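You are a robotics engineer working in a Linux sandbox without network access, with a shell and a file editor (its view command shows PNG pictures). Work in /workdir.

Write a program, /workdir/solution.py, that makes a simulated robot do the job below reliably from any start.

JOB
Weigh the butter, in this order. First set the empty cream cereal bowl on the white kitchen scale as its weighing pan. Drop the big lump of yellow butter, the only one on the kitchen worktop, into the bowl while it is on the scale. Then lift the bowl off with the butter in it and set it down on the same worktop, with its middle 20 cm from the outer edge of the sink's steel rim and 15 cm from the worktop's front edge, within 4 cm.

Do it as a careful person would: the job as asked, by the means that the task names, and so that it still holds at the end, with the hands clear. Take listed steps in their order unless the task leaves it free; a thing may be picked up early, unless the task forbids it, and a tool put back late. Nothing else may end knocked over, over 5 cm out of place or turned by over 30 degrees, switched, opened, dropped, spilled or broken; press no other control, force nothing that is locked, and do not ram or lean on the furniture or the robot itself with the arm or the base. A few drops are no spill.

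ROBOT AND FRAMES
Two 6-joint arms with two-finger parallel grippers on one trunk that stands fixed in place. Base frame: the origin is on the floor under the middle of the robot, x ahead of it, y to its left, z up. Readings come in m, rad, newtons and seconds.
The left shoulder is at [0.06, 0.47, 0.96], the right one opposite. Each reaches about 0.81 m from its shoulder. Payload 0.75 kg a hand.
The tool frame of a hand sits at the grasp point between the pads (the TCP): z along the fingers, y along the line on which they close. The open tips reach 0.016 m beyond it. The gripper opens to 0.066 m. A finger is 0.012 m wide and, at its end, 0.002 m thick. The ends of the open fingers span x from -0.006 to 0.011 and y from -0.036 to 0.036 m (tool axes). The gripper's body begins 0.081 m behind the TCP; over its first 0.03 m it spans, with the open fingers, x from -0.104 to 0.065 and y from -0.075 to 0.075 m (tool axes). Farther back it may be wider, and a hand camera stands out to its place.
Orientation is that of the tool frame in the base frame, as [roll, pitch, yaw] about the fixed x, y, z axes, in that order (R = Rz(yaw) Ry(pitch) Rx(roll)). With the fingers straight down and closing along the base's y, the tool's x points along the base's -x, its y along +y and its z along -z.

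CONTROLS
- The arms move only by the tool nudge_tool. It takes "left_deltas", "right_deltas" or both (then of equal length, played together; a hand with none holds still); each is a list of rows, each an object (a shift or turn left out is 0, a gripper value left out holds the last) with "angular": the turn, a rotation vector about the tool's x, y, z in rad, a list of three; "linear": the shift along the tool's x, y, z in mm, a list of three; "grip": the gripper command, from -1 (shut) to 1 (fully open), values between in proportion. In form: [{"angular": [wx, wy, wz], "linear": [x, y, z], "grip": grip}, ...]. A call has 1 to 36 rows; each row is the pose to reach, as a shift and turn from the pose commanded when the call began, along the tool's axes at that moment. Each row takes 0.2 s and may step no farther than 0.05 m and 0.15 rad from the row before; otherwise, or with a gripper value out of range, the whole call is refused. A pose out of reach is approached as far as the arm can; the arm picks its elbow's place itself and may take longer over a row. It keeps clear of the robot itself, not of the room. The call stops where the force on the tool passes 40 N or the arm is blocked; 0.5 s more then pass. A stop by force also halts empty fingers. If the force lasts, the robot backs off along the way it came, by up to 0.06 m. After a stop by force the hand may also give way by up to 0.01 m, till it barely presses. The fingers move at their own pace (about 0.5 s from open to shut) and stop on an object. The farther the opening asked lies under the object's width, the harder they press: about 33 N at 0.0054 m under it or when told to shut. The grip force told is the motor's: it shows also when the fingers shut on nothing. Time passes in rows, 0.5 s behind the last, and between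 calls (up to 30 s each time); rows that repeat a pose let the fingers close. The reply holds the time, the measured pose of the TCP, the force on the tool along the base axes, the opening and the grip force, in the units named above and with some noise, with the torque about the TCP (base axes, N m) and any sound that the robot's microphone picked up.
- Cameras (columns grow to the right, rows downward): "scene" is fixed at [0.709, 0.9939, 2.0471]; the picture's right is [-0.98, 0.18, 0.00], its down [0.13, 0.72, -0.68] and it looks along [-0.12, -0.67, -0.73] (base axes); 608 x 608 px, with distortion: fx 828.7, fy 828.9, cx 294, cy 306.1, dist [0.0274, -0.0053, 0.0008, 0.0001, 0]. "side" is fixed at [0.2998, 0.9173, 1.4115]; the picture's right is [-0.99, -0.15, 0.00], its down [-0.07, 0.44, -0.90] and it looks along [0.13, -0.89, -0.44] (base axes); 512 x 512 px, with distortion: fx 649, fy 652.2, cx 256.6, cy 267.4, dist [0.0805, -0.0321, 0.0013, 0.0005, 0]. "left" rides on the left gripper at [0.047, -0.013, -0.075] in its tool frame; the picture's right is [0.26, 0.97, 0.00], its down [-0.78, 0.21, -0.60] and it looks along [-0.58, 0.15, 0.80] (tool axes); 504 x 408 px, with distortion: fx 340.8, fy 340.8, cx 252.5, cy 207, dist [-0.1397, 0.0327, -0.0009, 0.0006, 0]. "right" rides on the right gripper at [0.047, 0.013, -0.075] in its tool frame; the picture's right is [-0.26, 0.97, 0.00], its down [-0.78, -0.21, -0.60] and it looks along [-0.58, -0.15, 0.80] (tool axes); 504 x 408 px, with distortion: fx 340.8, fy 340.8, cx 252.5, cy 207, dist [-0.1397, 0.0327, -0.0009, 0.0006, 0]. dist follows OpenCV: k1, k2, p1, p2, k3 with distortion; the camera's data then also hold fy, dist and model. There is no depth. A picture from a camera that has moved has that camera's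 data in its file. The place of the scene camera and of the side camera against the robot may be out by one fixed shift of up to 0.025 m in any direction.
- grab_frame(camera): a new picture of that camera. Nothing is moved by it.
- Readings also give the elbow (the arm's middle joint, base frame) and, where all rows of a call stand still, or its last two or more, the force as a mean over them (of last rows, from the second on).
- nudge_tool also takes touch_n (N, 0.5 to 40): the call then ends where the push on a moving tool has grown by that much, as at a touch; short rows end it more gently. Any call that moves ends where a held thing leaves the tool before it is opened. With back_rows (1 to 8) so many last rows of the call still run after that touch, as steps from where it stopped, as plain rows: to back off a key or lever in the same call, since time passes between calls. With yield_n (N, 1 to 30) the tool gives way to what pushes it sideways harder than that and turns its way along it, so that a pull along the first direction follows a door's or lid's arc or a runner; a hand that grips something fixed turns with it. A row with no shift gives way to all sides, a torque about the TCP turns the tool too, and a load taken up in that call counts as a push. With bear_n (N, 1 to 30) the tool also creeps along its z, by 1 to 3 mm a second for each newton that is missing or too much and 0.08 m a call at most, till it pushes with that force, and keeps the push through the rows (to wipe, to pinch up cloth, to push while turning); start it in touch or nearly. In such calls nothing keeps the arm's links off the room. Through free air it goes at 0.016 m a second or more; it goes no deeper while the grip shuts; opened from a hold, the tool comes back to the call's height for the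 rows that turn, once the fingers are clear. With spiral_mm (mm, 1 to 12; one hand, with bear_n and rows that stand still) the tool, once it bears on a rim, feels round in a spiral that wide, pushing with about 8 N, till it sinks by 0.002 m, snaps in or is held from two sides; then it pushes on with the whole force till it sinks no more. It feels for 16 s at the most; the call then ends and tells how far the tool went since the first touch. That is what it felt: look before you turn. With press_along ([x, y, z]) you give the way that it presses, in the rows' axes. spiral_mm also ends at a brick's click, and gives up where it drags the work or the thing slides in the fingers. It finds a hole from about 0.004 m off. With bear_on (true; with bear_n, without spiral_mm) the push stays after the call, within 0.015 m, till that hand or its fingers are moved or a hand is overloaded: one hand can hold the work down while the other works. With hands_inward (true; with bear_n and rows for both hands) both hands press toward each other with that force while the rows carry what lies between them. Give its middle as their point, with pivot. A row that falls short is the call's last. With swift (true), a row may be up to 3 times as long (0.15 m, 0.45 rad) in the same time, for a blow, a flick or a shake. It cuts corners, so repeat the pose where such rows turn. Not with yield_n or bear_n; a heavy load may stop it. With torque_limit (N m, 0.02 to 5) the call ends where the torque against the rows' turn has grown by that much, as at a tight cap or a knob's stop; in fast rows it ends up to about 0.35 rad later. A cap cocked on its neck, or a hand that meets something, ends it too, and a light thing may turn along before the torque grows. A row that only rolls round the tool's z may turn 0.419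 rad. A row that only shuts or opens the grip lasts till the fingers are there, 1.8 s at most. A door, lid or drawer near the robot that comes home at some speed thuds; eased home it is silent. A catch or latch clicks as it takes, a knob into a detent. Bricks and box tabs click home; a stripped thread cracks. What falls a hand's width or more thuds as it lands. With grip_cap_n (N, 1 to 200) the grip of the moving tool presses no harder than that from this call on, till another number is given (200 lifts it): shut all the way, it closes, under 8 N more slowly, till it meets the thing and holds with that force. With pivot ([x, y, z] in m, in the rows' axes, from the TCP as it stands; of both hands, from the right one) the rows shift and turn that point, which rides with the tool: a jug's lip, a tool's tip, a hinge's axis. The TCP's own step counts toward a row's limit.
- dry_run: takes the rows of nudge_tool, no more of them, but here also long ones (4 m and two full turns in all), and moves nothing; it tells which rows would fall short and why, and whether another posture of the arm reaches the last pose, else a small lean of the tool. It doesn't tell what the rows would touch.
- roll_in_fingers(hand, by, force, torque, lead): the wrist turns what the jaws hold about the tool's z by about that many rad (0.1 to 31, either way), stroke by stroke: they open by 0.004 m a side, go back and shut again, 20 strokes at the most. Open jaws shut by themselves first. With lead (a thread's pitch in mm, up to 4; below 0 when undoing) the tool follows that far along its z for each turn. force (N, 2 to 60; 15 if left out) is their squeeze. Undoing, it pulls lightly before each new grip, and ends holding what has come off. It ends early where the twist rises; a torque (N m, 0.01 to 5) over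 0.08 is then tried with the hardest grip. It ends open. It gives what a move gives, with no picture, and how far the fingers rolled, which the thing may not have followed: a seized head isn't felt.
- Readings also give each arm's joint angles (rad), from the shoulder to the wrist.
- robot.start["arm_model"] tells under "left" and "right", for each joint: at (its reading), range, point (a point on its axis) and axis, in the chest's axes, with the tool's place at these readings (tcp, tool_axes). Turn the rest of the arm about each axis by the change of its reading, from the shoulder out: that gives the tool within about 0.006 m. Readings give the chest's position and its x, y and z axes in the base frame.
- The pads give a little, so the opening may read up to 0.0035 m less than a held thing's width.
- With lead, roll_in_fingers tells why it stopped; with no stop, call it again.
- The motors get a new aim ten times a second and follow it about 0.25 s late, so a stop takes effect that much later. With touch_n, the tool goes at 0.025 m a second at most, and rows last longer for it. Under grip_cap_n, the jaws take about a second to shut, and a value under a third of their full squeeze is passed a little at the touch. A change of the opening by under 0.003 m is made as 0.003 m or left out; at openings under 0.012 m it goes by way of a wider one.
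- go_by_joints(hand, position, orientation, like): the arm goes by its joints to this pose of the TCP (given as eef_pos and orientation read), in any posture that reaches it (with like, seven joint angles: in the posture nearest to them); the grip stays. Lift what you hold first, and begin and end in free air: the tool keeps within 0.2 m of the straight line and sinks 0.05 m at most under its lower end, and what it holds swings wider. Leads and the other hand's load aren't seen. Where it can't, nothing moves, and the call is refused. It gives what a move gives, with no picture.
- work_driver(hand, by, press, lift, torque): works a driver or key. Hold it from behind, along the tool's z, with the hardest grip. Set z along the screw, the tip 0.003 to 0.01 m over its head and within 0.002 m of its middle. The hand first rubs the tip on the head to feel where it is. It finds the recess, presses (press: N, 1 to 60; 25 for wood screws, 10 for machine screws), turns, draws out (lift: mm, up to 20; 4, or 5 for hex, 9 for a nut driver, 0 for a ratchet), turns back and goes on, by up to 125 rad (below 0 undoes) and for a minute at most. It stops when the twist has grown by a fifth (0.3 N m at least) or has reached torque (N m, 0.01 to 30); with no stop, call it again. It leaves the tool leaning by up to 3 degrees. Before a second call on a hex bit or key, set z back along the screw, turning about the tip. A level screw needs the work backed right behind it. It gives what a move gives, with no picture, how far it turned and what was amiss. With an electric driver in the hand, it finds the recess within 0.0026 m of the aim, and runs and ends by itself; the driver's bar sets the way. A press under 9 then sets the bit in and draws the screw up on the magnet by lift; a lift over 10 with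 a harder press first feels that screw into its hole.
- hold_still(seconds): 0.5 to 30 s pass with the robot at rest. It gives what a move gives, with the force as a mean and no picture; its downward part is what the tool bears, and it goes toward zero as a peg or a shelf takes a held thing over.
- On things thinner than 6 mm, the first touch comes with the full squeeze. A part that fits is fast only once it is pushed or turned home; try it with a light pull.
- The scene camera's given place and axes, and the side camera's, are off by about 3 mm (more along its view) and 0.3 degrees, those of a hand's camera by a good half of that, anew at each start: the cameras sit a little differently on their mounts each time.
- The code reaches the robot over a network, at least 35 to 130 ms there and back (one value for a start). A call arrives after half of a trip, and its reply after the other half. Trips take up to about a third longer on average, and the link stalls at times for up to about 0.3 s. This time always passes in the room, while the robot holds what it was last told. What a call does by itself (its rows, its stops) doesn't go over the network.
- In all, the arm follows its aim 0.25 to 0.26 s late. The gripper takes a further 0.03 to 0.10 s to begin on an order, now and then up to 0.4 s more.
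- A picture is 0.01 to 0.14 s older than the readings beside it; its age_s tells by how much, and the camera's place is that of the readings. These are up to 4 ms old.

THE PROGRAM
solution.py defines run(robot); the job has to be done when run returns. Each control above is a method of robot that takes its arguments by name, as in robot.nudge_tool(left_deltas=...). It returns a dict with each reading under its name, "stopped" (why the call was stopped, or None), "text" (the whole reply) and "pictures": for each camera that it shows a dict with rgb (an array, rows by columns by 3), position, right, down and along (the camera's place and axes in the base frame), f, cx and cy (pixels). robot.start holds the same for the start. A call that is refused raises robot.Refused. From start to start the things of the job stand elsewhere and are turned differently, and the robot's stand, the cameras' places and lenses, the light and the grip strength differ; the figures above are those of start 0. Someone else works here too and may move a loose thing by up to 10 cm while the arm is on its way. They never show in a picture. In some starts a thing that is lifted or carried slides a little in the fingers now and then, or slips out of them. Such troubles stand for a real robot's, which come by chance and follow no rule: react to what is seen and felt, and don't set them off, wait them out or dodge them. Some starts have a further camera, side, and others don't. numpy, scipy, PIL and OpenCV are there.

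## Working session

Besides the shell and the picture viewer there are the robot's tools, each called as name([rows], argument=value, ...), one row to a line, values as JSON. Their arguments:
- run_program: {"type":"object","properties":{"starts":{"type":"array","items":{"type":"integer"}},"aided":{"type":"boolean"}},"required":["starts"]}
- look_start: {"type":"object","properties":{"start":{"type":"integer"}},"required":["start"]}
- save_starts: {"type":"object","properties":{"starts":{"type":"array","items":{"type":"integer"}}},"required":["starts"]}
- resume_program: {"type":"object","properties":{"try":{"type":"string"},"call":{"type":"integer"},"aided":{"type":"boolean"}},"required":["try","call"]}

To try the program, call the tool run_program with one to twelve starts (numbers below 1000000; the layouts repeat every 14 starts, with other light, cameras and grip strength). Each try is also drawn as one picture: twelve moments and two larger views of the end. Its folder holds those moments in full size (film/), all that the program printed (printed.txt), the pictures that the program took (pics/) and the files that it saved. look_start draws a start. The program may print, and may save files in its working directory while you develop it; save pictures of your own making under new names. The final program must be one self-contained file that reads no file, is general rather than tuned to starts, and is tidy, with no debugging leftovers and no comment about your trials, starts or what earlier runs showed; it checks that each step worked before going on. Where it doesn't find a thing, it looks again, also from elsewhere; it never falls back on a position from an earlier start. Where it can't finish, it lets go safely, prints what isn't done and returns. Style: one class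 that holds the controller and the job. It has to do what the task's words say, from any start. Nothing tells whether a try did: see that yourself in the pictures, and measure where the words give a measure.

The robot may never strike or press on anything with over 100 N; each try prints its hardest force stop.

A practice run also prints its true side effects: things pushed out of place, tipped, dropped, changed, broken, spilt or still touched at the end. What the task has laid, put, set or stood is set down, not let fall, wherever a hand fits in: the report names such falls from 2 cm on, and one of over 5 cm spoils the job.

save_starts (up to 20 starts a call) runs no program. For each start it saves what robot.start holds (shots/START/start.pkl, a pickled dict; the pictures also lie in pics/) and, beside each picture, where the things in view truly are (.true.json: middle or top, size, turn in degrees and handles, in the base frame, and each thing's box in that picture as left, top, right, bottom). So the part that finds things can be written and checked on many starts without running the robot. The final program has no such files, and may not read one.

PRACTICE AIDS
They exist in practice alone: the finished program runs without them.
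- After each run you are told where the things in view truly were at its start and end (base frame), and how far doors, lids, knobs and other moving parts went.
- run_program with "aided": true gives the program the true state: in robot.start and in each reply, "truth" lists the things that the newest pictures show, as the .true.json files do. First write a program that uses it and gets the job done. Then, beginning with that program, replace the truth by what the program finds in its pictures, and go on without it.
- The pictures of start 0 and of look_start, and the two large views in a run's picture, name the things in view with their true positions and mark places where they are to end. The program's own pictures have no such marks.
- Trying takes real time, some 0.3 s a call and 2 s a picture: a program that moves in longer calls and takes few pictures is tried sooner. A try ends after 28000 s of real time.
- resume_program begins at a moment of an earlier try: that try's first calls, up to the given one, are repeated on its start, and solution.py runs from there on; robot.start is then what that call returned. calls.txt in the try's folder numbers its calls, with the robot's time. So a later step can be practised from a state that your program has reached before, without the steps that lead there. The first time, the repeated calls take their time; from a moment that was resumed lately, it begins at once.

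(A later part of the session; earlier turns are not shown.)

```bash
cd /workdir && cat see.py && cat dbg.py mk.sh lg.py ed.py
```

```text
"""Weigh the butter: bowl onto the scale, butter into the bowl, bowl onto its place on the worktop.

Things are found by fitting their known outlines to the pictures. The fixed cameras give the first,
rough places. Each grasp is then guided by the hand's own camera, which shares the errors of the
arm's readings and so tells truly where a thing is against the fingers. Units are metres and radians.
"""
import itertools
from types import SimpleNamespace

import cv2
import numpy as np
from scipy.spatial.transform import Rotation

AHEAD, LEFT, UP = np.eye(3)
LEVEL = np.array([1.0, 1.0, 0.0])

# The place asked for the bowl, and how near it has to stand to its places.
FROM_SINK, FROM_FRONT = 0.20, 0.15
GOAL_TOLERANCE, PAN_TOLERANCE = 0.022, 0.028

# The things. Each model has its origin in the middle of its underside.
WORKTOP_Z = 0.91
BOWL_RADIUS, BOWL_HEIGHT, BOWL_FOOT = 0.0745, 0.068, 0.034
BOWL_RING = (0.033, 0.012)  # radius and height of the groove round its floor
BOWL_WALL = ((0.036, 0.007), (0.050, 0.017), (0.060, 0.028), (0.067, 0.040), (0.0715, 0.052), (0.0745, 0.066))
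SCALE_LENGTH, SCALE_WIDTH, SCALE_HEIGHT, SCALE_CORNER = 0.22, 0.17, 0.018, 0.018
PAN_OFFSET = 0.018  # from the scale's middle, away from its display
BUTTER_LAYERS = (  # height, half thickness, half width, sideways shift
    (0.000, 0.0170, 0.0250, 0.001), (0.012, 0.0185, 0.0270, 0.001), (0.024, 0.0183, 0.0260, 0.001),
    (0.036, 0.0164, 0.0235, 0.000), (0.046, 0.0134, 0.0205, -0.002), (0.053, 0.0085, 0.0155, -0.005),
    (0.057, 0.0050, 0.0095, -0.005))

# The pinch on the bowl's wall: its distance from the bowl's axis, its height, and the wall's slope there.
PINCH_RADIUS, PINCH_HEIGHT, PINCH_LEAN = 0.067, 0.045, np.radians(26)
PINCH_OPENING, RELEASE_OPENING, FULL_OPENING = 0.044, 0.05, 0.066
BOWL_SQUEEZE, BUTTER_SQUEEZE = 200, 5  # newtons; butter dents easily
BOWL_WIDTHS, BUTTER_WIDTHS = (0.004, 0.02), (0.018, 0.061)  # the openings that tell of a good hold
BOWL_STANDOFFS, BUTTER_STANDOFFS = (0.12, 0.08, 0.05), (0.12, 0.085, 0.06, 0.03)
BOWL_LIFT, BUTTER_LIFT = 0.028, 0.035
MOST_STEPS = 14

# The arms. Lookouts are places for the left hand, from the scale's middle; the right hand mirrors them.
SIDES = {"left": 1, "right": -1}
BOWL_HAND = "left"
UPPER_ARM, FOREARM, HAND_LENGTH = 0.306, 0.3, 0.2
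EASY_STRETCH, FAR_STRETCH, FULL_STRETCH = 0.565, 0.588, 0.602  # from shoulder to wrist
WRIST_BEND, WRIST_ROLL = 2.1, 2.3
CLEAR_Z = WORKTOP_Z + 0.145  # above this, the fingers pass over everything
SHOULDER_DRAG, USUAL_SAG = 0.055, 0.008  # the hand trails by the first, times its reach squared, while being lifted
MOST_LEAD = 0.05
LOOKOUTS = np.array([(-0.10, 0.41, 0.25), (-0.13, 0.24, 0.25), (-0.19, 0.48, 0.28)])
GRIPPER_HULL = np.array([(x, y, -0.081) for x in (-0.104, -0.05, 0, 0.065) for y in (-0.075, 0, 0.075)]
                        + [(0, side * y, z) for side in (-1, 1) for y, z in ((0.05, -0.025), (0.07, -0.055))]
                        + [(0.05, 0, -0.065)])

# The part of the room that is searched, as a plan with square cells.
CELL = 0.003
PLAN = np.stack(np.meshgrid(np.arange(0.15, 1.05, CELL), np.arange(-0.75, 0.75, CELL), [0], indexing="ij"), -1)[:, :, 0]

# Weights on the colour planes, which are log green, log green/red and log blue/green.
ANY_COLOUR = np.array([1.0, 2.5, 2.0], np.float32)
PALE = np.array([0.7, 1.0, 1.0], np.float32)
YELLOW = np.array([0.0, 1.0, -0.8], np.float32)


# ---------------------------------------------------------------- geometry

def unit(vectors):
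    return vectors / np.maximum(np.linalg.norm(vectors, axis=-1, keepdims=True), 1e-12)


def apart(a, b):
    """The distance between two points as seen from above."""
    return np.linalg.norm((a - b) * LEVEL, axis=-1)


def at_height(point, z):
    return point * LEVEL + z * UP


def turned(rotation_vector):
    return Rotation.from_rotvec(rotation_vector).as_matrix()


def turn_between(frame, other):
    """The rotation vector, in a frame's own axes, that turns it into another."""
    return Rotation.from_matrix(frame.T @ other).as_rotvec()


def yaw_of(rotation):
    return np.arctan2(rotation[1, 0], rotation[0, 0])


def tool_frame(heading, lean=0.0, roll=0.0):
    """The tool's axes with the fingers leaning from straight down toward a level heading, then rolled."""
    z = np.sin(lean) * heading - np.cos(lean) * UP
    x = -np.cos(lean) * heading - np.sin(lean) * UP
    return np.c_[x, np.cross(z, x), z] @ turned(roll * UP)


def circle(radius, z, count=72):
    angle = np.linspace(0, 2 * np.pi, count, endpoint=False)
    return np.c_[radius * np.cos(angle), radius * np.sin(angle), np.full(count, z)]


def resample(loop, count):
    loop = np.vstack([loop, loop[:1]])
    way = np.r_[0, np.cumsum(np.linalg.norm(np.diff(loop, axis=0), axis=1))]
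    stations = np.linspace(0, way[-1], count, endpoint=False)
    return np.stack([np.interp(stations, way, axis) for axis in loop.T], -1)


def silhouette(cloud, eye, count):
    """The outline of a convex cloud of points as seen from the eye."""
    ahead = unit(cloud.mean(0) - eye)
    side = unit(np.cross(ahead, np.eye(3)[np.abs(ahead).argmin()]))
    rays = cloud - eye
    flat = rays @ np.c_[side, np.cross(ahead, side)] / np.maximum(rays @ ahead, 1e-3)[:, None]
    return resample(cloud[cv2.convexHull(flat.astype(np.float32), returnPoints=False)[:, 0]], count)


# ---------------------------------------------------------------- models of the things

def scale_outline():
    arcs = circle(SCALE_CORNER, SCALE_HEIGHT - 0.001, 32) @ turned(np.pi / 32 * UP)
    return resample(arcs + np.sign(arcs) * [SCALE_LENGTH / 2 - SCALE_CORNER, SCALE_WIDTH / 2 - SCALE_CORNER, 0], 120)


def butter_cloud():
    ring = circle(1, 0, 28)
    ring = np.sign(ring) * np.abs(ring) ** 0.8
    return np.vstack([ring * [thick, wide, 0] + [shift, 0, z] for z, thick, wide, shift in BUTTER_LAYERS])


BOWL_CLOUD = np.vstack([circle(radius, z, 48) for radius, z in BOWL_WALL])
BOWL_RIM = circle(BOWL_RADIUS, BOWL_HEIGHT - 0.0015)
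SCALE_OUTLINE = scale_outline()
BUTTER_CLOUD = butter_cloud()


def bowl_contours(eye):
    """The bowl's lines as seen from the eye, each as (closed loop, which of its points show, look)."""
    wall = silhouette(BOWL_CLOUD, eye, 72)
    ring = circle(*BOWL_RING, 36)
    at_rim = ring + (eye - ring) * (BOWL_HEIGHT - BOWL_RING[1]) / max(eye[2] - BOWL_RING[1], 1e-3)
    return [(BOWL_RIM, np.ones(len(BOWL_RIM), bool), "edge"),
            (wall, wall[:, 2] < BOWL_HEIGHT - 0.012, "edge"),
            (ring, apart(at_rim, 0) < BOWL_RADIUS - 0.008, "groove")]


def scale_contours(eye):
    return [(SCALE_OUTLINE, np.ones(len(SCALE_OUTLINE), bool), "pale")]


def butter_contours(cloud):
    return lambda eye: [(silhouette(cloud, eye, 60), np.ones(60, bool), "yellow")]


# ---------------------------------------------------------------- pictures

def make_view(picture, fixed):
    """The camera model and colour planes of a picture; 'clear' is 0 where the dark robot is in the way."""
    rgb = cv2.GaussianBlur(picture["rgb"].astype(np.float32), (0, 0), 0.8)
    red, green, blue = np.moveaxis(np.log(rgb + 8), -1, 0)
    lit = np.percentile(red, 85)
    robot = (red < lit - 1.15) | ((red < lit - 0.45) & (blue - red > -0.12))
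    robot = cv2.morphologyEx(robot.astype(np.uint8), cv2.MORPH_OPEN, np.ones((9, 9), np.uint8))
    planes = np.dstack([green, green - red, blue - green])
    return SimpleNamespace(
        fixed=fixed,
        eye=np.array(picture["position"], float),
        axes=np.array([picture["right"], picture["down"], picture["along"]], float),
        focal=np.array([picture["f"], picture.get("fy", picture["f"])], float),
        centre=np.array([picture["cx"], picture["cy"]], float),
        dist=np.array(picture.get("dist", np.zeros(5)), float),
        planes=planes,
        usual_yellow=np.median((planes @ YELLOW)[red >= lit - 0.6]),
        clear=1 - cv2.dilate(robot, np.ones((7, 7), np.uint8)).astype(np.float32))


def project(view, points):
    """The pixels of points of the base frame; what is far out of view lands far off the picture."""
    local = (points - view.eye) @ view.axes.T
    x, y = np.moveaxis(local[..., :2] / np.maximum(local[..., 2:], 1e-3), -1, 0)
    k1, k2, p1, p2, k3 = view.dist
    r2 = np.minimum(x * x + y * y, 1.6)
    gain = 1 + r2 * (k1 + r2 * (k2 + r2 * k3)) + 2 * np.clip(p1 * y + p2 * x, -0.01, 0.01)
    return np.stack([x * gain + p2 * r2, y * gain + p1 * r2], -1) * view.focal + view.centre


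def sample(image, pixels, border=cv2.BORDER_REPLICATE):
    """An image's values at a list or a table of pixels."""
    table = np.clip(pixels, -9999, 9999).astype(np.float32).reshape(len(pixels), -1, 2)
    values = cv2.remap(image, table, None, cv2.INTER_LINEAR, borderMode=border)
    return values.reshape(pixels.shape[:-1] + image.shape[2:])


def is_clear(view, pixels):
    return sample(view.clear, pixels, cv2.BORDER_CONSTANT) > 0.99


def changed(record, **fields):
    return SimpleNamespace(**{**vars(record), **fields})


def without(view, cloud):
    """The view with the part hidden by a convex thing left out."""
    hull = cv2.convexHull(np.clip(project(view, cloud), -9999, 9999).astype(np.int32))
    clear = cv2.polylines(cv2.fillConvexPoly(view.clear.copy(), hull, 0), [hull], True, 0, 5)
    return changed(view, clear=clear)


def levelled(fit, yaw=None):
    """The fit's view and place after the camera is turned so that the thing stands level, at a known yaw."""
    view = fit.view
    mend = turned(-fit.lean)
    if yaw is not None:
        mend = turned(((yaw - yaw_of(mend @ fit.rotation) + np.pi / 2) % np.pi - np.pi / 2) * UP) @ mend
    place = view.eye + mend @ (fit.position - view.eye)
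    sunk = (place[2] - fit.level) * UP
    return changed(view, eye=view.eye - sunk, axes=view.axes @ mend.T), place - sunk


def plan_view(view, z):
    """The picture redrawn from above for things at the height z: colour planes, and where they are known."""
    pixels = project(view, PLAN + z * UP)
    blur = CELL / 3 * view.focal[0] / max(view.eye[2] - z, 0.1)
    return sample(cv2.GaussianBlur(view.planes, (0, 0), blur), pixels), is_clear(view, pixels).astype(np.float32)


def peaks(score, count, spacing, near, within):
    """The best cells of a plan that lie within a distance of 'near' (anywhere, if that is None)."""
    score = score.copy() if near is None else score * (apart(PLAN, near) < within)
    cells = []
    while len(cells) < count and score.max() > 0:
        cells.append(np.unravel_index(score.argmax(), score.shape))
        score[apart(PLAN, PLAN[cells[-1]]) < spacing] = 0
    return cells


def outline_matches(view, z, outlines):
    """For each level outline, how well the edges in the plan follow it round every cell."""
    planes, known = plan_view(view, z)
    dx, dy = np.gradient(planes * ANY_COLOUR, axis=(0, 1))
    weight = cv2.erode(known, np.ones((3, 3), np.uint8)) / ((dx * dx + dy * dy).sum(-1) + 0.05 ** 2)
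    fields = [cv2.GaussianBlur(field.sum(-1) * weight, (0, 0), 0.7 if view.fixed else 1.3)
              for field in (dx * dx - dy * dy, 2 * dx * dy)]
    scores = np.zeros(known.shape + (len(outlines),))
    for index, outline in enumerate(outlines):
        along = np.roll(outline, -1, 0) - np.roll(outline, 1, 0)
        twice_normal = 2 * np.arctan2(-along[:, 0], along[:, 1])
        cells = np.round(outline[:, :2] / CELL).astype(int)
        half = np.abs(cells).max()
        for field, part in zip(fields, (np.cos(twice_normal), np.sin(twice_normal))):
            kernel = np.zeros((2 * half + 1, 2 * half + 1), np.float32)
            np.add.at(kernel, tuple((cells + half).T), part / len(outline))
            scores[..., index] += cv2.filter2D(field, -1, kernel, borderType=cv2.BORDER_CONSTANT)
    return scores


def edge_strength(view, profiles, look):
    """How much each place of colour profiles, taken outward across a contour, has that contour's look."""
    def drop(values):
        return np.roll(values, 2, 1) - np.roll(values, -2, 1)

    if look == "groove":
        light = profiles[..., 0]
        return 6 * (np.minimum(np.roll(light, 3, 1), np.roll(light, -3, 1)) - light)
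    if look == "yellow":
        return 2.5 * drop(np.clip(profiles @ YELLOW - view.usual_yellow, -0.02, 0.3))
    if look == "pale":
        return drop(profiles @ PALE)
    step = drop(profiles)
    return np.linalg.norm(step * ANY_COLOUR, axis=-1) * np.where(step[..., 0] + 2 * step[..., 1] > -0.05, 1, 0.5)


def match_contour(view, points, look, window):
    """Seek edges across a closed contour. Gives for each point whether it is in view, and a row of
    its normal, the edge's pixel, that pixel's spread, the window in pixels and the edge's worth."""
    pixels = project(view, points)
    normals = unit(np.roll(pixels, -1, 0) - np.roll(pixels, 1, 0))[:, ::-1] * [1, -1]
    normals *= np.sign(((pixels - pixels.mean(0)) * normals).sum())
    per_metre = view.focal[0] / np.maximum(np.linalg.norm(points - view.eye, axis=1), 0.04)[:, None]
    pace, width = np.maximum(0.0004 * per_metre, 0.7), np.maximum(window * per_metre, 1.2)
    half = int(1.5 * (width / pace).max()) + 4
    offsets = np.arange(-half, half + 1) * pace
    places = pixels[:, None] + offsets[..., None] * normals[:, None]
    clear = is_clear(view, places)
    strength = edge_strength(view, sample(view.planes, places), look) * clear
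    crest = (strength >= np.roll(strength, 1, 1)) & (strength >= np.roll(strength, -1, 1))
    worth = np.tanh(strength / 0.25) * np.exp(-0.5 * (offsets / width) ** 2) * crest
    worth[:, :3] = worth[:, -3:] = 0
    best = np.arange(len(points)), worth.argmax(1)
    return clear[:, half], np.c_[normals, places[best], np.maximum(0.0012 * per_metre, 0.7), width, worth[best]]


def fit_model(view, contours, position, yaw, level, reach=0.01, lean=np.zeros(3), give=1.0):
    """Pull a model's contours onto the picture's edges, from a first pose that is within 'reach'.

    The thing stands on a surface at the height 'level', the less surely the greater 'give' is. A hand
    camera is read some degrees wrong, so the thing may seem to lean. In the result, 'shown' is the
    share of the contours that is in view and 'support' tells how well that share lies on edges.
    """
    tilt, slack = (0.002, 0.001) if view.fixed else (0.07 * give, 0.012 * give)
    state = np.r_[position, lean[:2], yaw]

    def pose(s):
        return s[:3], turned([s[3], s[4], 0]) @ turned(s[5] * UP)

    def misfit(s):
        origin, rotation = pose(s)
        across = ((project(view, origin + points @ rotation.T) - targets) * normals).sum(1)
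        height = rotation[:, 2] @ (view.eye - origin) - (view.eye[2] - level)
        return np.r_[across / spread, s[3:5] / tilt, height / slack, (s - state) / [0.03, 0.03, 0.03, 0.3, 0.3, 0.5]]

    for window in np.r_[np.geomspace(reach, 0.002, 7), 0.002, 0.0015]:
        origin, rotation = pose(state)
        rows, total = [], 0
        for loop, shows, look in contours((view.eye - origin) @ rotation):
            in_view, matches = match_contour(view, origin + loop @ rotation.T, look, window)
            rows.append(np.c_[loop, matches][shows & in_view])
            total += shows.sum()
        rows = np.vstack(rows)
        if len(rows) < 10:
            return None
        points, normals, targets, (spread, width, worth) = rows[:, :3], rows[:, 3:5], rows[:, 5:7], rows[:, 7:].T
        trial = state.copy()
        for _ in range(3):
            residual = misfit(trial)
            slope = np.stack([misfit(trial + step) - residual for step in np.eye(6) * 1e-5], -1) / 1e-5
            weight = np.ones(len(residual))
            weight[:len(rows)] = 0.3 * worth / (1 + (2 * residual[:len(rows)] * spread / width) ** 2)
            trial -= np.linalg.solve(slope.T @ (slope * weight[:, None]), slope.T @ (weight * residual))
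        state = trial
    origin, rotation = pose(state)
    return SimpleNamespace(view=view, position=origin, rotation=rotation, lean=np.r_[state[3:5], 0], level=level,
                           support=worth.mean(), shown=len(rows) / total)


def placed(fit, points):
    return fit.position + points @ fit.rotation.T


def colours(fit, points):
    """The colours at those points of a fitted model that are in view."""
    pixels = project(fit.view, placed(fit, points))
    return sample(fit.view.planes, pixels)[is_clear(fit.view, pixels)]


def contrast(fit, inner, outer):
    inside, outside = colours(fit, inner), colours(fit, outer)
    return np.median(inside, 0) - np.median(outside, 0) if min(len(inside), len(outside)) >= 5 else np.zeros(3)


def best_fit(fits, support, shown, looks_right):
    good = [fit for fit in fits if fit and fit.support > support and fit.shown > shown and looks_right(fit)]
    return max(good, key=lambda fit: fit.support * fit.shown ** 0.3, default=None)


# ---------------------------------------------------------------- finding the things

def find_bowl(view, level_at, near=None, within=np.inf):
    """The bowl; level_at(point) is the height of the surface there."""
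    def looks_right(fit):
        light, green, _ = contrast(fit, BOWL_RIM * [0.85, 0.85, 1], BOWL_RIM * [1.3, 1.3, 1])
        return light > -0.35 and green > -0.03 and np.median(colours(fit, BOWL_RIM) @ YELLOW) > view.usual_yellow - 0.12

    rim_z = (WORKTOP_Z if near is None else level_at(near)) + BOWL_HEIGHT
    sizes = [1.0] if view.fixed else [0.86, 0.93, 1.0, 1.07, 1.15]
    scores = outline_matches(view, rim_z, [circle(BOWL_RADIUS * size, 0, 160) for size in sizes])
    guesses = [] if near is None else [near]
    for cell in peaks(scores.max(-1), 7, 0.012, near, within):
        rim = view.eye + (PLAN[cell] + rim_z * UP - view.eye) / sizes[scores[cell].argmax()]
        guesses.append(rim - BOWL_HEIGHT * UP)
    fits = [fit_model(view, bowl_contours, guess, 0, level_at(guess), 0.008) for guess in guesses]
    return best_fit(fits, 0.55, 0.35, looks_right)


def find_scale(view, near=None, within=np.inf):
    """The scale, with its x axis pointing away from the display."""
    def looks_right(fit):
        return contrast(fit, SCALE_OUTLINE * [0.9, 0.88, 1], SCALE_OUTLINE * [1.25, 1.3, 1]) @ PALE > 0.2

    yaws = np.radians(np.arange(0, 180, 6))
    outline = resample(SCALE_OUTLINE, 260)
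    scores = outline_matches(view, WORKTOP_Z + SCALE_HEIGHT, [outline @ turned(-yaw * UP) for yaw in yaws])
    fit = best_fit([fit_model(view, scale_contours, PLAN[cell] + WORKTOP_Z * UP, yaws[scores[cell].argmax()],
                              WORKTOP_Z, 0.015) for cell in peaks(scores.max(-1), 6, 0.015, near, within)],
                   0.62, 0.45, looks_right)
    if fit:
        end = np.array([(x, y, SCALE_HEIGHT) for x in np.linspace(0.076, 0.096, 5) for y in np.linspace(-0.06, 0.06, 25)])
        marks = [np.std(light[:, 0]) if len(light) else 0 for light in (colours(fit, end), colours(fit, end * [-1, 1, 1]))]
        if marks[0] > marks[1]:
            fit.rotation = fit.rotation @ turned(np.pi * UP)
    return fit


def yellow_spots(view, z, near=None, within=np.inf):
    """Places at the height z that are clearly yellower than their surroundings, over the butter's size."""
    planes, known = plan_view(view, z)
    yellow = np.maximum(planes @ YELLOW - view.usual_yellow, 0)
    radius = np.hypot(*np.mgrid[-20:21, -20:21]) * CELL
    means = []
    for part, least in ((radius < 0.016, 0.5), ((radius > 0.042) & (radius < 0.06), 0.15)):
        kernel = (part / part.sum()).astype(np.float32)
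        share = cv2.filter2D(known, -1, kernel)
        means.append(np.where(share > least, cv2.filter2D(yellow * known, -1, kernel) / np.maximum(share, least), np.nan))
    score = np.nan_to_num(means[0] - means[1])
    return [PLAN[cell] + z * UP for cell in peaks(score * (score > 0.1), 2, 0.05, near, within)]


def find_butter(view, level_at, near=None, within=np.inf):
    """The butter, 'standing' or else lying on a side; 'cloud' in the result is its shape as it rests."""
    def looks_right(fit):
        outline = silhouette(fit.cloud, (view.eye - fit.position) @ fit.rotation, 60)
        middle = outline.mean(0)
        return contrast(fit, middle + 0.6 * (outline - middle), middle + 1.4 * (outline - middle)) @ YELLOW > 0.1

    spots = yellow_spots(view, (WORKTOP_Z if near is None else level_at(near)) + 0.027, near, within)
    fits = []
    for tipped in (0, np.pi / 2, -np.pi / 2):
        cloud = BUTTER_CLOUD @ turned(tipped * LEFT)
        cloud -= at_height((cloud.min(0) + cloud.max(0)) / 2, cloud[:, 2].min())
        for spot, yaw in itertools.product(spots, np.radians(np.arange(0, 360, 40))):
            level = level_at(spot)
            fit = fit_model(view, butter_contours(cloud), at_height(spot, level), yaw, level, 0.012)
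            if fit:
                fits.append(changed(fit, cloud=cloud, standing=not tipped, support=fit.support - 0.06 * bool(tipped)))
        if best_fit(fits, 0.72, 0.8, looks_right):
            break
    return best_fit(fits, 0.42, 0.55, looks_right)


def first_line(view, origin, outward, distances, span, darker):
    """The first long straight edge on the worktop that is met going outward: (unit normal, offset) or None."""
    normals = [turned(angle * UP) @ outward for angle in np.radians(np.arange(-7, 7.1, 1))]
    distances, span = np.arange(*distances, 0.002), np.arange(*span, 0.003)
    strength = np.zeros((len(normals), len(distances)))
    for row, normal in zip(strength, normals):
        pixels = project(view, origin + distances[:, None, None] * normal + span[:, None] * np.cross(UP, normal))
        planes = sample(view.planes, pixels) * ANY_COLOUR
        in_picture = sample(np.ones_like(view.clear), pixels, cv2.BORDER_CONSTANT) > 0.99
        known = np.roll(is_clear(view, pixels), 5, 0) & np.roll(in_picture, -3, 0)
        step = cv2.blur(np.roll(planes, 2, 0) - np.roll(planes, -2, 0), (9, 1))
        size = step[..., 0] if darker else np.linalg.norm(step, axis=-1)
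        for index in range(5, len(distances) - 3):
            if known[index].sum() >= 40:
                row[index] = np.percentile(size[index][known[index]], 35)
    met = np.flatnonzero(strength.max(0) > 0.16)
    if len(met) == 0:
        return None
    nearby = strength[:, met[0]:met[0] + 7]
    angle, index = np.unravel_index(nearby.argmax(), nearby.shape)
    return normals[angle], normals[angle] @ origin + distances[met[0] + index]


def find_goal(view, scale):
    """The bowl's place, measured from the front edge and from the rim of the sink, left of the scale."""
    inside = at_height(scale.position - 0.05 * AHEAD + 0.2 * LEFT, WORKTOP_Z)
    front = first_line(view, inside, -AHEAD, (0.06, 0.3), (-0.2, 0.3), darker=True)
    sink = first_line(view, inside, LEFT, (0.08, 0.35), (-0.3, 0.06), darker=False)
    if front is None or sink is None:
        return None
    offsets = front[1] - FROM_FRONT, sink[1] - FROM_SINK, WORKTOP_Z
    return SimpleNamespace(position=np.linalg.solve([front[0], sink[0], UP], offsets))


def shows_butter_in(view, bowl):
    return bool(yellow_spots(view, bowl.level + 0.04, bowl.position, 0.04))


def agreed(findings):
    """The first finding that another one bears out, else the first there is, else None."""
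    findings = [finding for finding in findings if finding]
    borne_out = [a for a, b in itertools.permutations(findings, 2) if apart(a.position, b.position) < 0.025]
    return next(iter(borne_out + findings), None)


# ---- development log
import pickle, sys, traceback
_plain_run = run
DEBUG_SHOTS = ("take", "let_go", "lower", "back_off")


def run(robot):
    log, truth = [], {}
    job = None

    class Proxy:
        start = robot.start
        Refused = robot.Refused

        def __getattr__(self, name):
            def call(**kw):
                tags = [f.name for f in traceback.extract_stack()[:-1] if hasattr(ButterWeigher, f.name) and f.name not in ("run", "play", "send", "look")]
                r = getattr(robot, name)(**kw)
                for t in r.get("truth", []):
                    truth[t["name"]] = t
                if name == "nudge_tool" and "truth" in robot.start and job.state.get("dbg", True) and (tags[-1] in ("take", "open_to") and "go_to_lookout" not in tags or tags[-2:] == ["move_bowl", "move"]):
                    for t in robot.grab_frame(camera="scene").get("truth", []):
                        truth[t["name"]] = t
                log.append(dict(kind=name, tags=tags, kw=kw, reply={k: v for k, v in r.items() if k not in ("pictures", "truth")}, pic=r.get("pictures") or None,
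                                truth=dict(truth), aim=dict(job.aim), n=len(log)))
                return r
            return call

    def strip(f):
        return f and {k: v for k, v in vars(f).items() if k not in ("view", "cloud")}

    def wrap(name):
        inner = globals()[name]
        def outer(view, *a, **k):
            f = inner(view, *a, **k)
            log.append(dict(kind=name, eye=view.eye, fit=f if isinstance(f, bool) else strip(f), truth=dict(truth), n=len(log)))
            return f
        globals()[name] = outer
    for name in ("find_bowl", "find_butter", "find_scale", "find_goal", "shows_butter_in"):
        wrap(name)
    for t in robot.start.get("truth", []):
        truth[t["name"]] = t
    job = ButterWeigher(Proxy())
    survey = job.survey
    def logged_survey():
        survey()
        log.append(dict(kind="survey", scale=strip(job.scale), bowl=strip(job.bowl), butter=strip(job.butter), goal=strip(job.goal), filled=job.filled, truth=dict(truth), n=len(log)))
    job.survey = logged_survey
    try:
        job.run()
    finally:
        pickle.dump(dict(log=log, start={k: v for k, v in robot.start.items()}), open("log.pkl", "wb"))
#!/bin/bash
cd /workdir
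if [ "$1" = dbg ]; then cat see.py job.py dbg.py > solution.py; else cat see.py job.py > solution.py; fi
cat see.py job.py > full.py
python3 -c "import solution" && wc -l solution.py
import pickle,sys,numpy as np
from scipy.spatial.transform import Rotation as Rot
np.set_printoptions(precision=0,suppress=True,linewidth=220)
def load(r): return pickle.load(open(f'runs/{r}/log.pkl','rb'))
mm=lambda a:str((np.array(a)*1000).round().astype(int).tolist()).replace(' ','')
def foot(T,n):
    if n not in T: return np.zeros(3)
    return np.array(T[n]['centre'])-[0,0,{'cereal bowl':.034,'butter piece':.029,'kitchen scale':.009}[n]]
def pan(T): return np.array(T['kitchen scale pan']['top']) if 'kitchen scale pan' in T else np.zeros(3)
def show(r,a=0,b=10**6,kinds=None,tag=None):
    call=0
    for e in load(r)['log']:
        k=e['kind']; T=e['truth']
        if not a<=e['n']<b or (kinds and k not in kinds): continue
        if k=='nudge_tool':
            if tag and not any(t in e['tags'] for t in tag): continue
            h='left' if 'left_deltas' in e['kw'] else 'right'; R=e['reply']; rows=e['kw'][h+'_deltas']
            p0,F0=e['aim'][h]; aim=p0+F0@np.array(rows[-1].get('linear',[0,0,0]))/1000
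            p=np.array(R[h+'_eef_pos']); F=Rot.from_euler('xyz',R[h+'_orientation']).as_matrix()
            s=f"{e['n']} {'.'.join(e['tags'][-2:])} {h[0]} r{len(rows)} p{mm(p)} e{mm(p-aim)} lean{np.degrees(np.arccos(-F[2,2])):.0f} F{np.linalg.norm(R[h+'_wrist_force']):.0f} q3 {R[h+'_joint angles'][3]:.2f} op{R[h+'_opening']*1000:.1f}"
            if (e['tags'][-1] in('take','open_to') or e['tags'][-2:]==['move_bowl','move']) and T: s+=f" | bowl{mm(foot(T,'cereal bowl'))} t{T['cereal bowl']['tilt']} but{mm(foot(T,'butter piece'))} t{T['butter piece']['tilt']}"
            if R['stopped'] or 'short' in R['text']: s+=' !!'+str(R['stopped'])[:90]+(' SHORT' if 'short' in R['text'] else '')
            print(s)
        elif k in('find_bowl','find_butter','find_scale','find_goal'):
            f=e['fit']; n={'find_bowl':'cereal bowl','find_butter':'butter piece','find_scale':'kitchen scale'}.get(k)
            ref=(foot(T,n) if n and n!='kitchen scale' else pan(T)-[.018,0,.018] if n else pan(T)+[-.088,.2,-.018]) if T else 0
            print(f"{e['n']}    {k} eye{mm(e['eye'])}",None if not f else f"d{mm(f['position']-ref)}"+(f" s{f['support']:.2f} sh{f['shown']:.2f}" if n else '')+(f" stand{int(f['standing'])}" if 'standing' in f else ''))
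        elif k=='shows_butter_in': print(e['n'],'   in',mm(e['eye']),e['fit'])
        elif k=='survey':
            print(e['n'],'SURVEY',{n:e[n] and mm(e[n]['position']) for n in('scale','bowl','butter','goal')},e['filled'],'| true',T and (mm(pan(T)),mm(foot(T,'cereal bowl')),mm(foot(T,'butter piece'))))
if __name__=='__main__':
    a=sys.argv
    show(a[1],int(a[2]) if len(a)>2 else 0,int(a[3]) if len(a)>3 else 10**6,a[4].split(',') if len(a)>4 and a[4]!='-' else None,a[5].split(',') if len(a)>5 else None)
class F:
    def __init__(s,p): s.p=p; s.s=open(p).read()
    def rep(s,a,b):
        assert s.s.count(a)==1,(a,s.s.count(a))
        s.s=s.s.replace(a,b); open(s.p,'w').write(s.s)
    def between(s,a,b,new):
        i=s.s.index(a); j=s.s.index(b,i)
        s.s=s.s[:i]+new+s.s[j:]; open(s.p,'w').write(s.s)
J=F('/workdir/job.py'); S=F('/workdir/see.py'); D=F('/workdir/dbg.py')
```

View /workdir/start0/pics/000_scene.png

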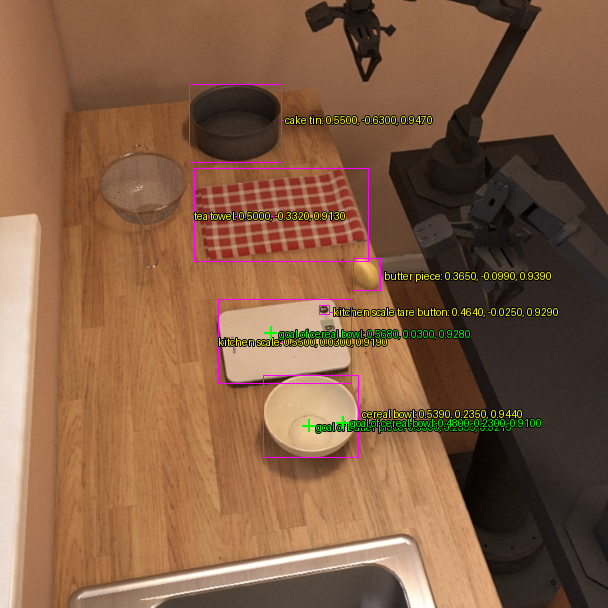

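```bash
cd /workdir && ls runs && python3 lg.py 007_start10 0 260 nudge_tool,survey | cut -c1-210 | head -150
```

```text
002_start0
003_start5
004_start1
004_start15
004_start2
004_start4
004_start6
004_start9
005_start0
005_start5
006_start0
006_start5
007_start0
007_start10
007_start11
007_start2
008_start10
008_start19
008_start24
008_start33
008_start38
008_start47
2 go_to_lookout.move r r14 p[393,-508,1165] e[-2,-3,-2] lean1 F18 q3 1.23 op66.0
3 go_to_lookout.move l r14 p[395,314,1157] e[-1,-1,-3] lean1 F23 q3 1.11 op66.0
32 SURVEY {'scale': '[502,-122,910]', 'bowl': '[640,140,910]', 'butter': '[537,-313,910]', 'goal': '[428,76,910]'} False | true ('[518,-120,928]', '[638,139,910]', '[528,-314,910]')
33 move_bowl.open_to l r1 p[395,313,1158] e[0,-1,-2] lean1 F9 q3 1.11 op43.9 | bowl[638,139,910] t0 but[528,-314,910] t0
34 approach.move l r7 p[535,203,1059] e[-2,3,-5] lean25 F18 q3 1.14 op43.9
37 approach.move l r2 p[548,194,1030] e[-1,3,-7] lean25 F24 q3 1.14 op43.9
40 approach.move l r2 p[560,187,1005] e[-1,3,-6] lean25 F16 q3 1.13 op43.9
43 approach.move l r2 p[566,184,989] e[-1,3,-7] lean25 F19 q3 1.13 op43.9
44 approach.move l r2 p[572,180,973] e[-2,4,-8] lean25 F23 q3 1.13 op43.9
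45 approach.move l r2 p[578,176,959] e[-3,4,-7] lean25 F23 q3 1.11 op43.9
46 move_bowl.take l r3 p[580,175,958] e[-2,3,-8] lean25 F25 q3 1.11 op9.6 | bowl[637,136,911] t2 but[528,-314,910] t0
47 move_bowl.move l r2 p[578,176,962] e[-3,4,-16] lean24 F28 q3 1.09 op9.6 | bowl[636,137,914] t1 but[528,-314,910] t0
48 move_bowl.move l r3 p[580,175,983] e[-2,3,-13] lean24 F32 q3 1.01 op9.6 | bowl[638,136,936] t1 but[528,-314,910] t0
49 move_bowl.move l r2 p[580,175,990] e[-2,2,-16] lean24 F29 q3 0.99 op9.6 | bowl[637,136,942] t1 but[528,-314,910] t0
50 move_bowl.move l r2 p[580,176,1002] e[-1,2,-19] lean24 F28 q3 0.95 op9.6 | bowl[638,137,954] t1 but[528,-314,910] t0
51 move_bowl.move l r4 p[566,142,1000] e[0,1,-21] lean26 F19 q3 0.96 op9.6 | bowl[621,99,954] t3 but[528,-314,910] t0
52 move_bowl.move l r4 p[549,109,996] e[1,1,-25] lean27 F23 q3 0.98 op9.6 | bowl[603,63,953] t4 but[528,-314,910] t0
53 move_bowl.move l r4 p[532,77,987] e[1,2,-20] lean29 F16 q3 1.03 op9.6 | bowl[583,28,946] t6 but[528,-314,910] t0
54 move_bowl.move l r4 p[514,45,988] e[-3,5,-18] lean31 F29 q3 1.02 op9.6 | bowl[562,-7,950] t8 but[528,-314,910] t0
55 move_bowl.move l r4 p[502,9,987] e[-1,5,-18] lean33 F32 q3 0.95 op9.6 | bowl[548,-46,951] t10 but[528,-314,910] t0
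56 move_bowl.move l r4 p[485,-25,985] e[-1,4,-19] lean35 F33 q3 0.90 op9.6 | bowl[528,-83,952] t12 but[528,-314,910] t0
57 move_bowl.move l r4 p[470,-57,983] e[-1,4,-20] lean37 F34 q3 0.82 op9.6 | bowl[509,-117,953] t14 but[528,-314,910] t0
58 move_bowl.move l r2 p[470,-58,996] e[-1,3,-20] lean38 F35 q3 0.78 op9.6 | bowl[509,-118,966] t14 but[528,-314,910] t0
59 let_go.lower l r2 p[471,-60,994] e[0,2,-15] lean38 F9 q3 0.78 op9.6
60 let_go.lower l r2 p[470,-59,992] e[0,1,-21] lean38 F14 q3 0.78 op9.6
61 let_go.lower l r2 p[470,-58,986] e[0,1,-25] lean37 F19 q3 0.80 op9.6
62 let_go.lower l r2 p[470,-59,981] e[-1,1,-23] lean37 F10 q3 0.81 op9.6
63 let_go.lower l r2 p[470,-59,977] e[-1,0,-22] lean37 F17 q3 0.83 op9.6
64 let_go.lower l r2 p[470,-58,968] e[-1,1,-25] lean37 F10 q3 0.86 op9.6
65 let_go.lower l r2 p[470,-59,966] e[-2,1,-21] lean38 F17 q3 0.87 op9.6
66 let_go.lower l r2 p[472,-60,964] e[0,-1,-16] lean38 F28 q3 0.88 op9.6
67 let_go.lower l r2 p[471,-60,964] e[1,-3,-19] lean38 F32 q3 0.89 op9.6
68 let_go.open_to l r3 p[470,-58,958] e[0,0,-25] lean38 F3 q3 0.91 op49.9 | bowl[514,-126,931] t5 but[528,-314,910] t0
69 back_off.move l r2 p[469,-56,963] e[-2,1,-33] lean37 F14 q3 0.89 op49.7
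70 back_off.move l r2 p[470,-58,969] e[-2,1,-22] lean38 F15 q3 0.87 op49.7
71 back_off.move l r2 p[470,-58,982] e[-1,1,-24] lean38 F23 q3 0.83 op49.7
72 back_off.move l r2 p[465,-50,990] e[1,-3,-34] lean37 F32 q3 0.87 op49.7
73 back_off.move l r2 p[454,-37,1020] e[2,-3,-31] lean37 F23 q3 0.93 op49.7
74 back_off.move l r2 p[446,-26,1037] e[4,-4,-30] lean37 F29 q3 0.98 op49.7
75 back_off.move l r2 p[436,-15,1056] e[4,-5,-28] lean37 F27 q3 1.02 op49.7
76 go_to_lookout.move l r11 p[402,288,1177] e[4,-4,-11] lean2 F15 q3 0.87 op49.7
77 go_to_lookout.open_to l r1 p[401,289,1177] e[3,-4,-11] lean2 F12 q3 0.86 op65.8 | bowl[511,-124,928] t0 but[528,-314,910] t0
94 SURVEY {'scale': '[502,-122,910]', 'bowl': '[515,-123,928]', 'butter': '[531,-311,910]', 'goal': '[428,76,910]'} False | true ('[518,-120,928]', '[511,-124,928]', '[528,-314,910]')
95 approach.move r r12 p[532,-310,1057] e[0,-3,0] lean1 F30 q3 0.78 op66.0
98 approach.move r r2 p[524,-312,1015] e[2,-1,-15] lean2 F27 q3 1.00 op66.0
101 approach.move r r2 p[519,-314,998] e[1,1,-14] lean2 F26 q3 1.09 op66.0
104 approach.move r r2 p[519,-316,969] e[0,1,-11] lean2 F20 q3 1.19 op66.0
107 approach.move r r2 p[520,-316,959] e[-1,1,-7] lean1 F16 q3 1.23 op66.0
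108 approach.move r r2 p[522,-316,953] e[0,2,1] lean1 F9 q3 1.25 op66.0
109 approach.move r r2 p[523,-317,936] e[1,2,5] lean1 F7 q3 1.29 op66.0
110 drop_butter.take r r3 p[522,-317,934] e[0,2,2] lean1 F6 q3 1.30 op34.8 | bowl[511,-124,928] t0 but[527,-313,910] t0
111 drop_butter.move r r5 p[521,-318,966] e[-2,0,-16] lean2 F10 q3 1.19 op34.8
112 drop_butter.move r r5 p[478,-283,973] e[1,0,-12] lean2 F22 q3 1.34 op34.8
113 drop_butter.move r r7 p[476,-283,1055] e[2,0,-13] lean2 F11 q3 1.08 op34.8
114 drop_butter.move r r5 p[482,-235,1064] e[-1,-3,0] lean4 F17 q3 1.00 op34.8
115 drop_butter.move r r5 p[495,-182,1055] e[-1,-3,0] lean9 F26 q3 0.87 op34.8
116 drop_butter.move r r5 p[505,-131,1057] e[1,-2,0] lean14 F8 q3 0.65 op34.8
123 drop_butter.move r r3 p[505,-130,1042] e[1,-1,6] lean12 F10 q3 0.67 op34.8
124 drop_butter.move r r3 p[504,-131,1018] e[1,-1,6] lean9 F10 q3 0.73 op34.8
125 drop_butter.move r r3 p[504,-131,994] e[1,0,2] lean7 F18 q3 0.75 op34.8
126 let_go.open_to r r3 p[504,-131,993] e[1,-1,1] lean7 F6 q3 0.75 op49.9 | bowl[511,-124,928] t0 but[515,-116,936] t0
127 back_off.move r r2 p[503,-132,1004] e[-1,-2,-1] lean7 F28 q3 0.71 op49.9
128 back_off.move r r2 p[504,-131,1020] e[0,-2,1] lean7 F33 q3 0.59 op49.9
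129 back_off.move r r2 p[503,-132,1037] e[0,-1,1] lean7 F31 q3 0.48 op49.9
130 back_off.move r r2 p[499,-135,1043] e[2,-1,-9] lean6 F19 q3 0.45 op49.9
131 go_to_lookout.move r r14 p[403,-533,1160] e[3,-2,-10] lean2 F10 q3 1.18 op49.9
132 go_to_lookout.open_to r r1 p[403,-534,1160] e[3,-3,-10] lean2 F6 q3 1.18 op65.8 | bowl[511,-124,928] t0 but[515,-116,936] t0
150 SURVEY {'scale': '[502,-122,910]', 'bowl': '[516,-123,928]', 'butter': None, 'goal': '[428,76,910]'} True | true ('[518,-120,928]', '[511,-124,928]', '[515,-116,936]')
151 move_bowl.open_to l r1 p[400,291,1183] e[1,-2,-5] lean1 F10 q3 0.85 op43.7 | bowl[511,-124,928] t0 but[515,-116,936] t0
152 approach.move l r11 p[425,-3,1060] e[-1,4,-11] lean38 F23 q3 1.14 op43.7
155 approach.move l r3 p[441,-28,1036] e[0,3,-11] lean38 F28 q3 1.00 op43.7
158 approach.move l r2 p[450,-42,1012] e[-1,4,-11] lean37 F27 q3 0.94 op43.7
161 approach.move l r2 p[456,-51,996] e[-2,4,-11] lean37 F28 q3 0.90 op43.7
162 approach.move l r2 p[463,-59,984] e[-2,3,-11] lean37 F31 q3 0.84 op43.7
163 approach.move l r2 p[470,-69,972] e[-3,1,-11] lean38 F35 q3 0.77 op43.7
164 move_bowl.take l r3 p[470,-68,966] e[-2,2,-18] lean37 F15 q3 0.76 op8.8 | bowl[504,-128,934] t11 but[504,-122,941] t11
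165 move_bowl.move l r3 p[469,-66,965] e[0,-1,-39] lean37 F38 q3 0.79 op8.6 | bowl[503,-126,934] t12 but[503,-120,941] t12
166 move_bowl.move l r3 p[464,-60,966] e[0,-3,-65] lean35 F34 q3 0.83 op8.6 | bowl[498,-120,933] t10 but[498,-114,940] t10 !!stopped in row 3 (left hand): the force on the tool passed its limit at 40 N (the rea
167 move_bowl.move l r5 p[463,-60,965] e[-1,-2,-52] lean37 F22 q3 0.90 op8.6 | bowl[497,-120,934] t12 but[497,-113,941] t12 !!stopped in row 5 (left hand): the force on the tool passed its limit at 40 N (the re
168 let_go.open_to l r3 p[463,-60,968] e[1,0,3] lean37 F2 q3 0.88 op49.9 | bowl[500,-125,928] t0 but[499,-117,936] t0
169 back_off.move l r2 p[463,-60,975] e[0,0,-2] lean37 F23 q3 0.86 op49.9
170 back_off.move l r2 p[463,-60,995] e[0,0,-1] lean37 F25 q3 0.79 op49.9
171 back_off.move l r3 p[455,-50,1019] e[1,-2,-19] lean35 F10 q3 0.76 op49.9
172 back_off.move l r2 p[444,-37,1044] e[1,-4,-13] lean36 F34 q3 0.84 op49.9
173 back_off.move l r2 p[436,-24,1065] e[2,-5,-10] lean36 F30 q3 0.90 op49.9
174 go_to_lookout.move l r11 p[404,292,1161] e[4,-1,-9] lean1 F9 q3 0.98 op49.9
175 go_to_lookout.open_to l r1 p[404,293,1164] e[3,0,-7] lean1 F5 q3 0.98 op66.0 | bowl[500,-125,928] t0 but[499,-117,936] t0
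193 SURVEY {'scale': '[502,-122,910]', 'bowl': '[500,-126,931]', 'butter': '[439,1,825]', 'goal': '[428,76,910]'} True | true ('[518,-120,928]', '[500,-125,928]', '[499,-117,936]')
194 move_bowl.open_to l r1 p[403,293,1165] e[3,-1,-5] lean1 F5 q3 0.97 op43.9 | bowl[500,-125,928] t0 but[499,-117,936] t0
195 approach.move l r11 p[412,-6,1083] e[-1,5,8] lean39 F22 q3 1.10 op43.9
198 approach.move l r3 p[429,-32,1040] e[-1,2,8] lean38 F25 q3 1.03 op43.9
201 approach.move l r2 p[440,-46,1018] e[-2,0,9] lean37 F29 q3 0.95 op43.9
204 approach.move l r2 p[447,-53,1003] e[-1,0,8] lean37 F29 q3 0.90 op43.9
205 approach.move l r2 p[453,-61,990] e[-1,0,9] lean37 F29 q3 0.85 op43.9
206 approach.move l r2 p[458,-68,974] e[-1,0,8] lean36 F30 q3 0.81 op43.9
207 move_bowl.take l r3 p[459,-68,971] e[0,0,4] lean36 F8 q3 0.81 op9.9 | bowl[496,-129,936] t12 but[496,-120,943] t12
208 move_bowl.move l r4 p[456,-64,971] e[0,-1,-35] lean35 F13 q3 0.80 op9.9 | bowl[494,-125,935] t10 but[493,-116,942] t10
209 move_bowl.move l r3 p[455,-62,969] e[2,-3,-57] lean34 F28 q3 0.81 op9.6 | bowl[493,-123,933] t10 but[492,-114,940] t10 !!stopped in row 3 (left hand): the force on the tool passed its limit at 40 N (the rea
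210 move_bowl.move l r5 p[454,-60,972] e[1,0,-44] lean35 F16 q3 0.87 op9.6 | bowl[491,-121,937] t11 but[490,-112,944] t11 !!stopped in row 5 (left hand): the force on the tool passed its limit at 40 N (the read
211 let_go.lower l r2 p[454,-61,969] e[0,-1,3] lean35 F10 q3 0.87 op9.6
212 let_go.lower l r2 p[455,-62,965] e[1,-3,5] lean36 F25 q3 0.89 op9.1
213 let_go.open_to l r3 p[455,-62,964] e[1,-3,5] lean36 F2 q3 0.89 op49.7 | bowl[498,-130,928] t0 but[495,-118,936] t0
214 back_off.move l r2 p[453,-60,968] e[0,-1,-5] lean35 F23 q3 0.87 op49.4
215 back_off.move l r2 p[454,-62,1000] e[-1,0,6] lean36 F33 q3 0.77 op49.4
216 back_off.move l r2 p[455,-63,995] e[0,-1,11] lean36 F13 q3 0.79 op49.4
217 back_off.move l r3 p[446,-51,1016] e[0,-2,-22] lean33 F10 q3 0.76 op49.4
218 back_off.move l r2 p[438,-39,1042] e[2,-5,-15] lean34 F34 q3 0.82 op49.4
219 back_off.move l r2 p[427,-25,1063] e[2,-6,-12] lean35 F29 q3 0.90 op49.4
220 go_to_lookout.move l r11 p[404,294,1163] e[4,0,-10] lean2 F12 q3 0.98 op49.4
221 go_to_lookout.open_to l r1 p[404,294,1164] e[4,0,-9] lean1 F11 q3 0.97 op65.5 | bowl[497,-129,928] t0 but[494,-117,936] t0
239 SURVEY {'scale': '[502,-122,910]', 'bowl': '[498,-130,930]', 'butter': '[440,10,819]', 'goal': '[428,76,910]'} True | true ('[518,-120,928]', '[497,-129,928]', '[494,-117,936]')
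240 move_bowl.open_to l r1 p[404,294,1166] e[4,0,-7] lean1 F6 q3 0.97 op43.4 | bowl[497,-129,928] t0 but[494,-117,936] t0
241 approach.move l r11 p[410,-13,1080] e[-1,3,4] lean39 F24 q3 1.09 op43.4
244 approach.move l r3 p[425,-36,1039] e[-3,1,5] lean38 F26 q3 1.02 op43.4
247 approach.move l r2 p[438,-47,1015] e[-3,1,5] lean38 F27 q3 0.97 op43.4
250 approach.move l r2 p[446,-56,1003] e[-2,1,6] lean38 F24 q3 0.92 op43.4
251 approach.move l r2 p[451,-63,988] e[-2,1,6] lean38 F30 q3 0.88 op43.4
252 approach.move l r2 p[458,-73,976] e[0,0,6] lean38 F32 q3 0.81 op43.4
253 move_bowl.take l r3 p[458,-72,968] e[0,1,-2] lean37 F28 q3 0.81 op10.4 | bowl[495,-134,935] t13 but[492,-121,941] t13
254 move_bowl.move l r4 p[456,-68,970] e[1,1,-35] lean35 F9 q3 0.79 op10.4 | bowl[492,-130,936] t11 but[490,-117,941] t11
255 move_bowl.move l r3 p[454,-67,970] e[4,-2,-57] lean35 F24 q3 0.79 op10.4 | bowl[491,-129,935] t11 but[488,-116,940] t11 !!stopped in row 3 (left hand): the force on the tool passed its limit at 40 N (the re
256 move_bowl.move l r5 p[452,-65,969] e[1,-1,-48] lean35 F33 q3 0.84 op10.1 | bowl[489,-126,934] t11 but[486,-113,940] t11 !!stopped in row 5 (left hand): the force on the tool passed its limit at 40 N (the re
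257 let_go.lower l r2 p[453,-66,968] e[1,-1,5] lean36 F12 q3 0.84 op10.1
258 let_go.open_to l r3 p[454,-66,968] e[1,-2,5] lean36 F4 q3 0.85 op49.9 | bowl[494,-133,928] t0 but[490,-120,936] t0
259 back_off.move l r2 p[453,-65,974] e[1,0,-1] lean35 F25 q3 0.82 op49.9
```

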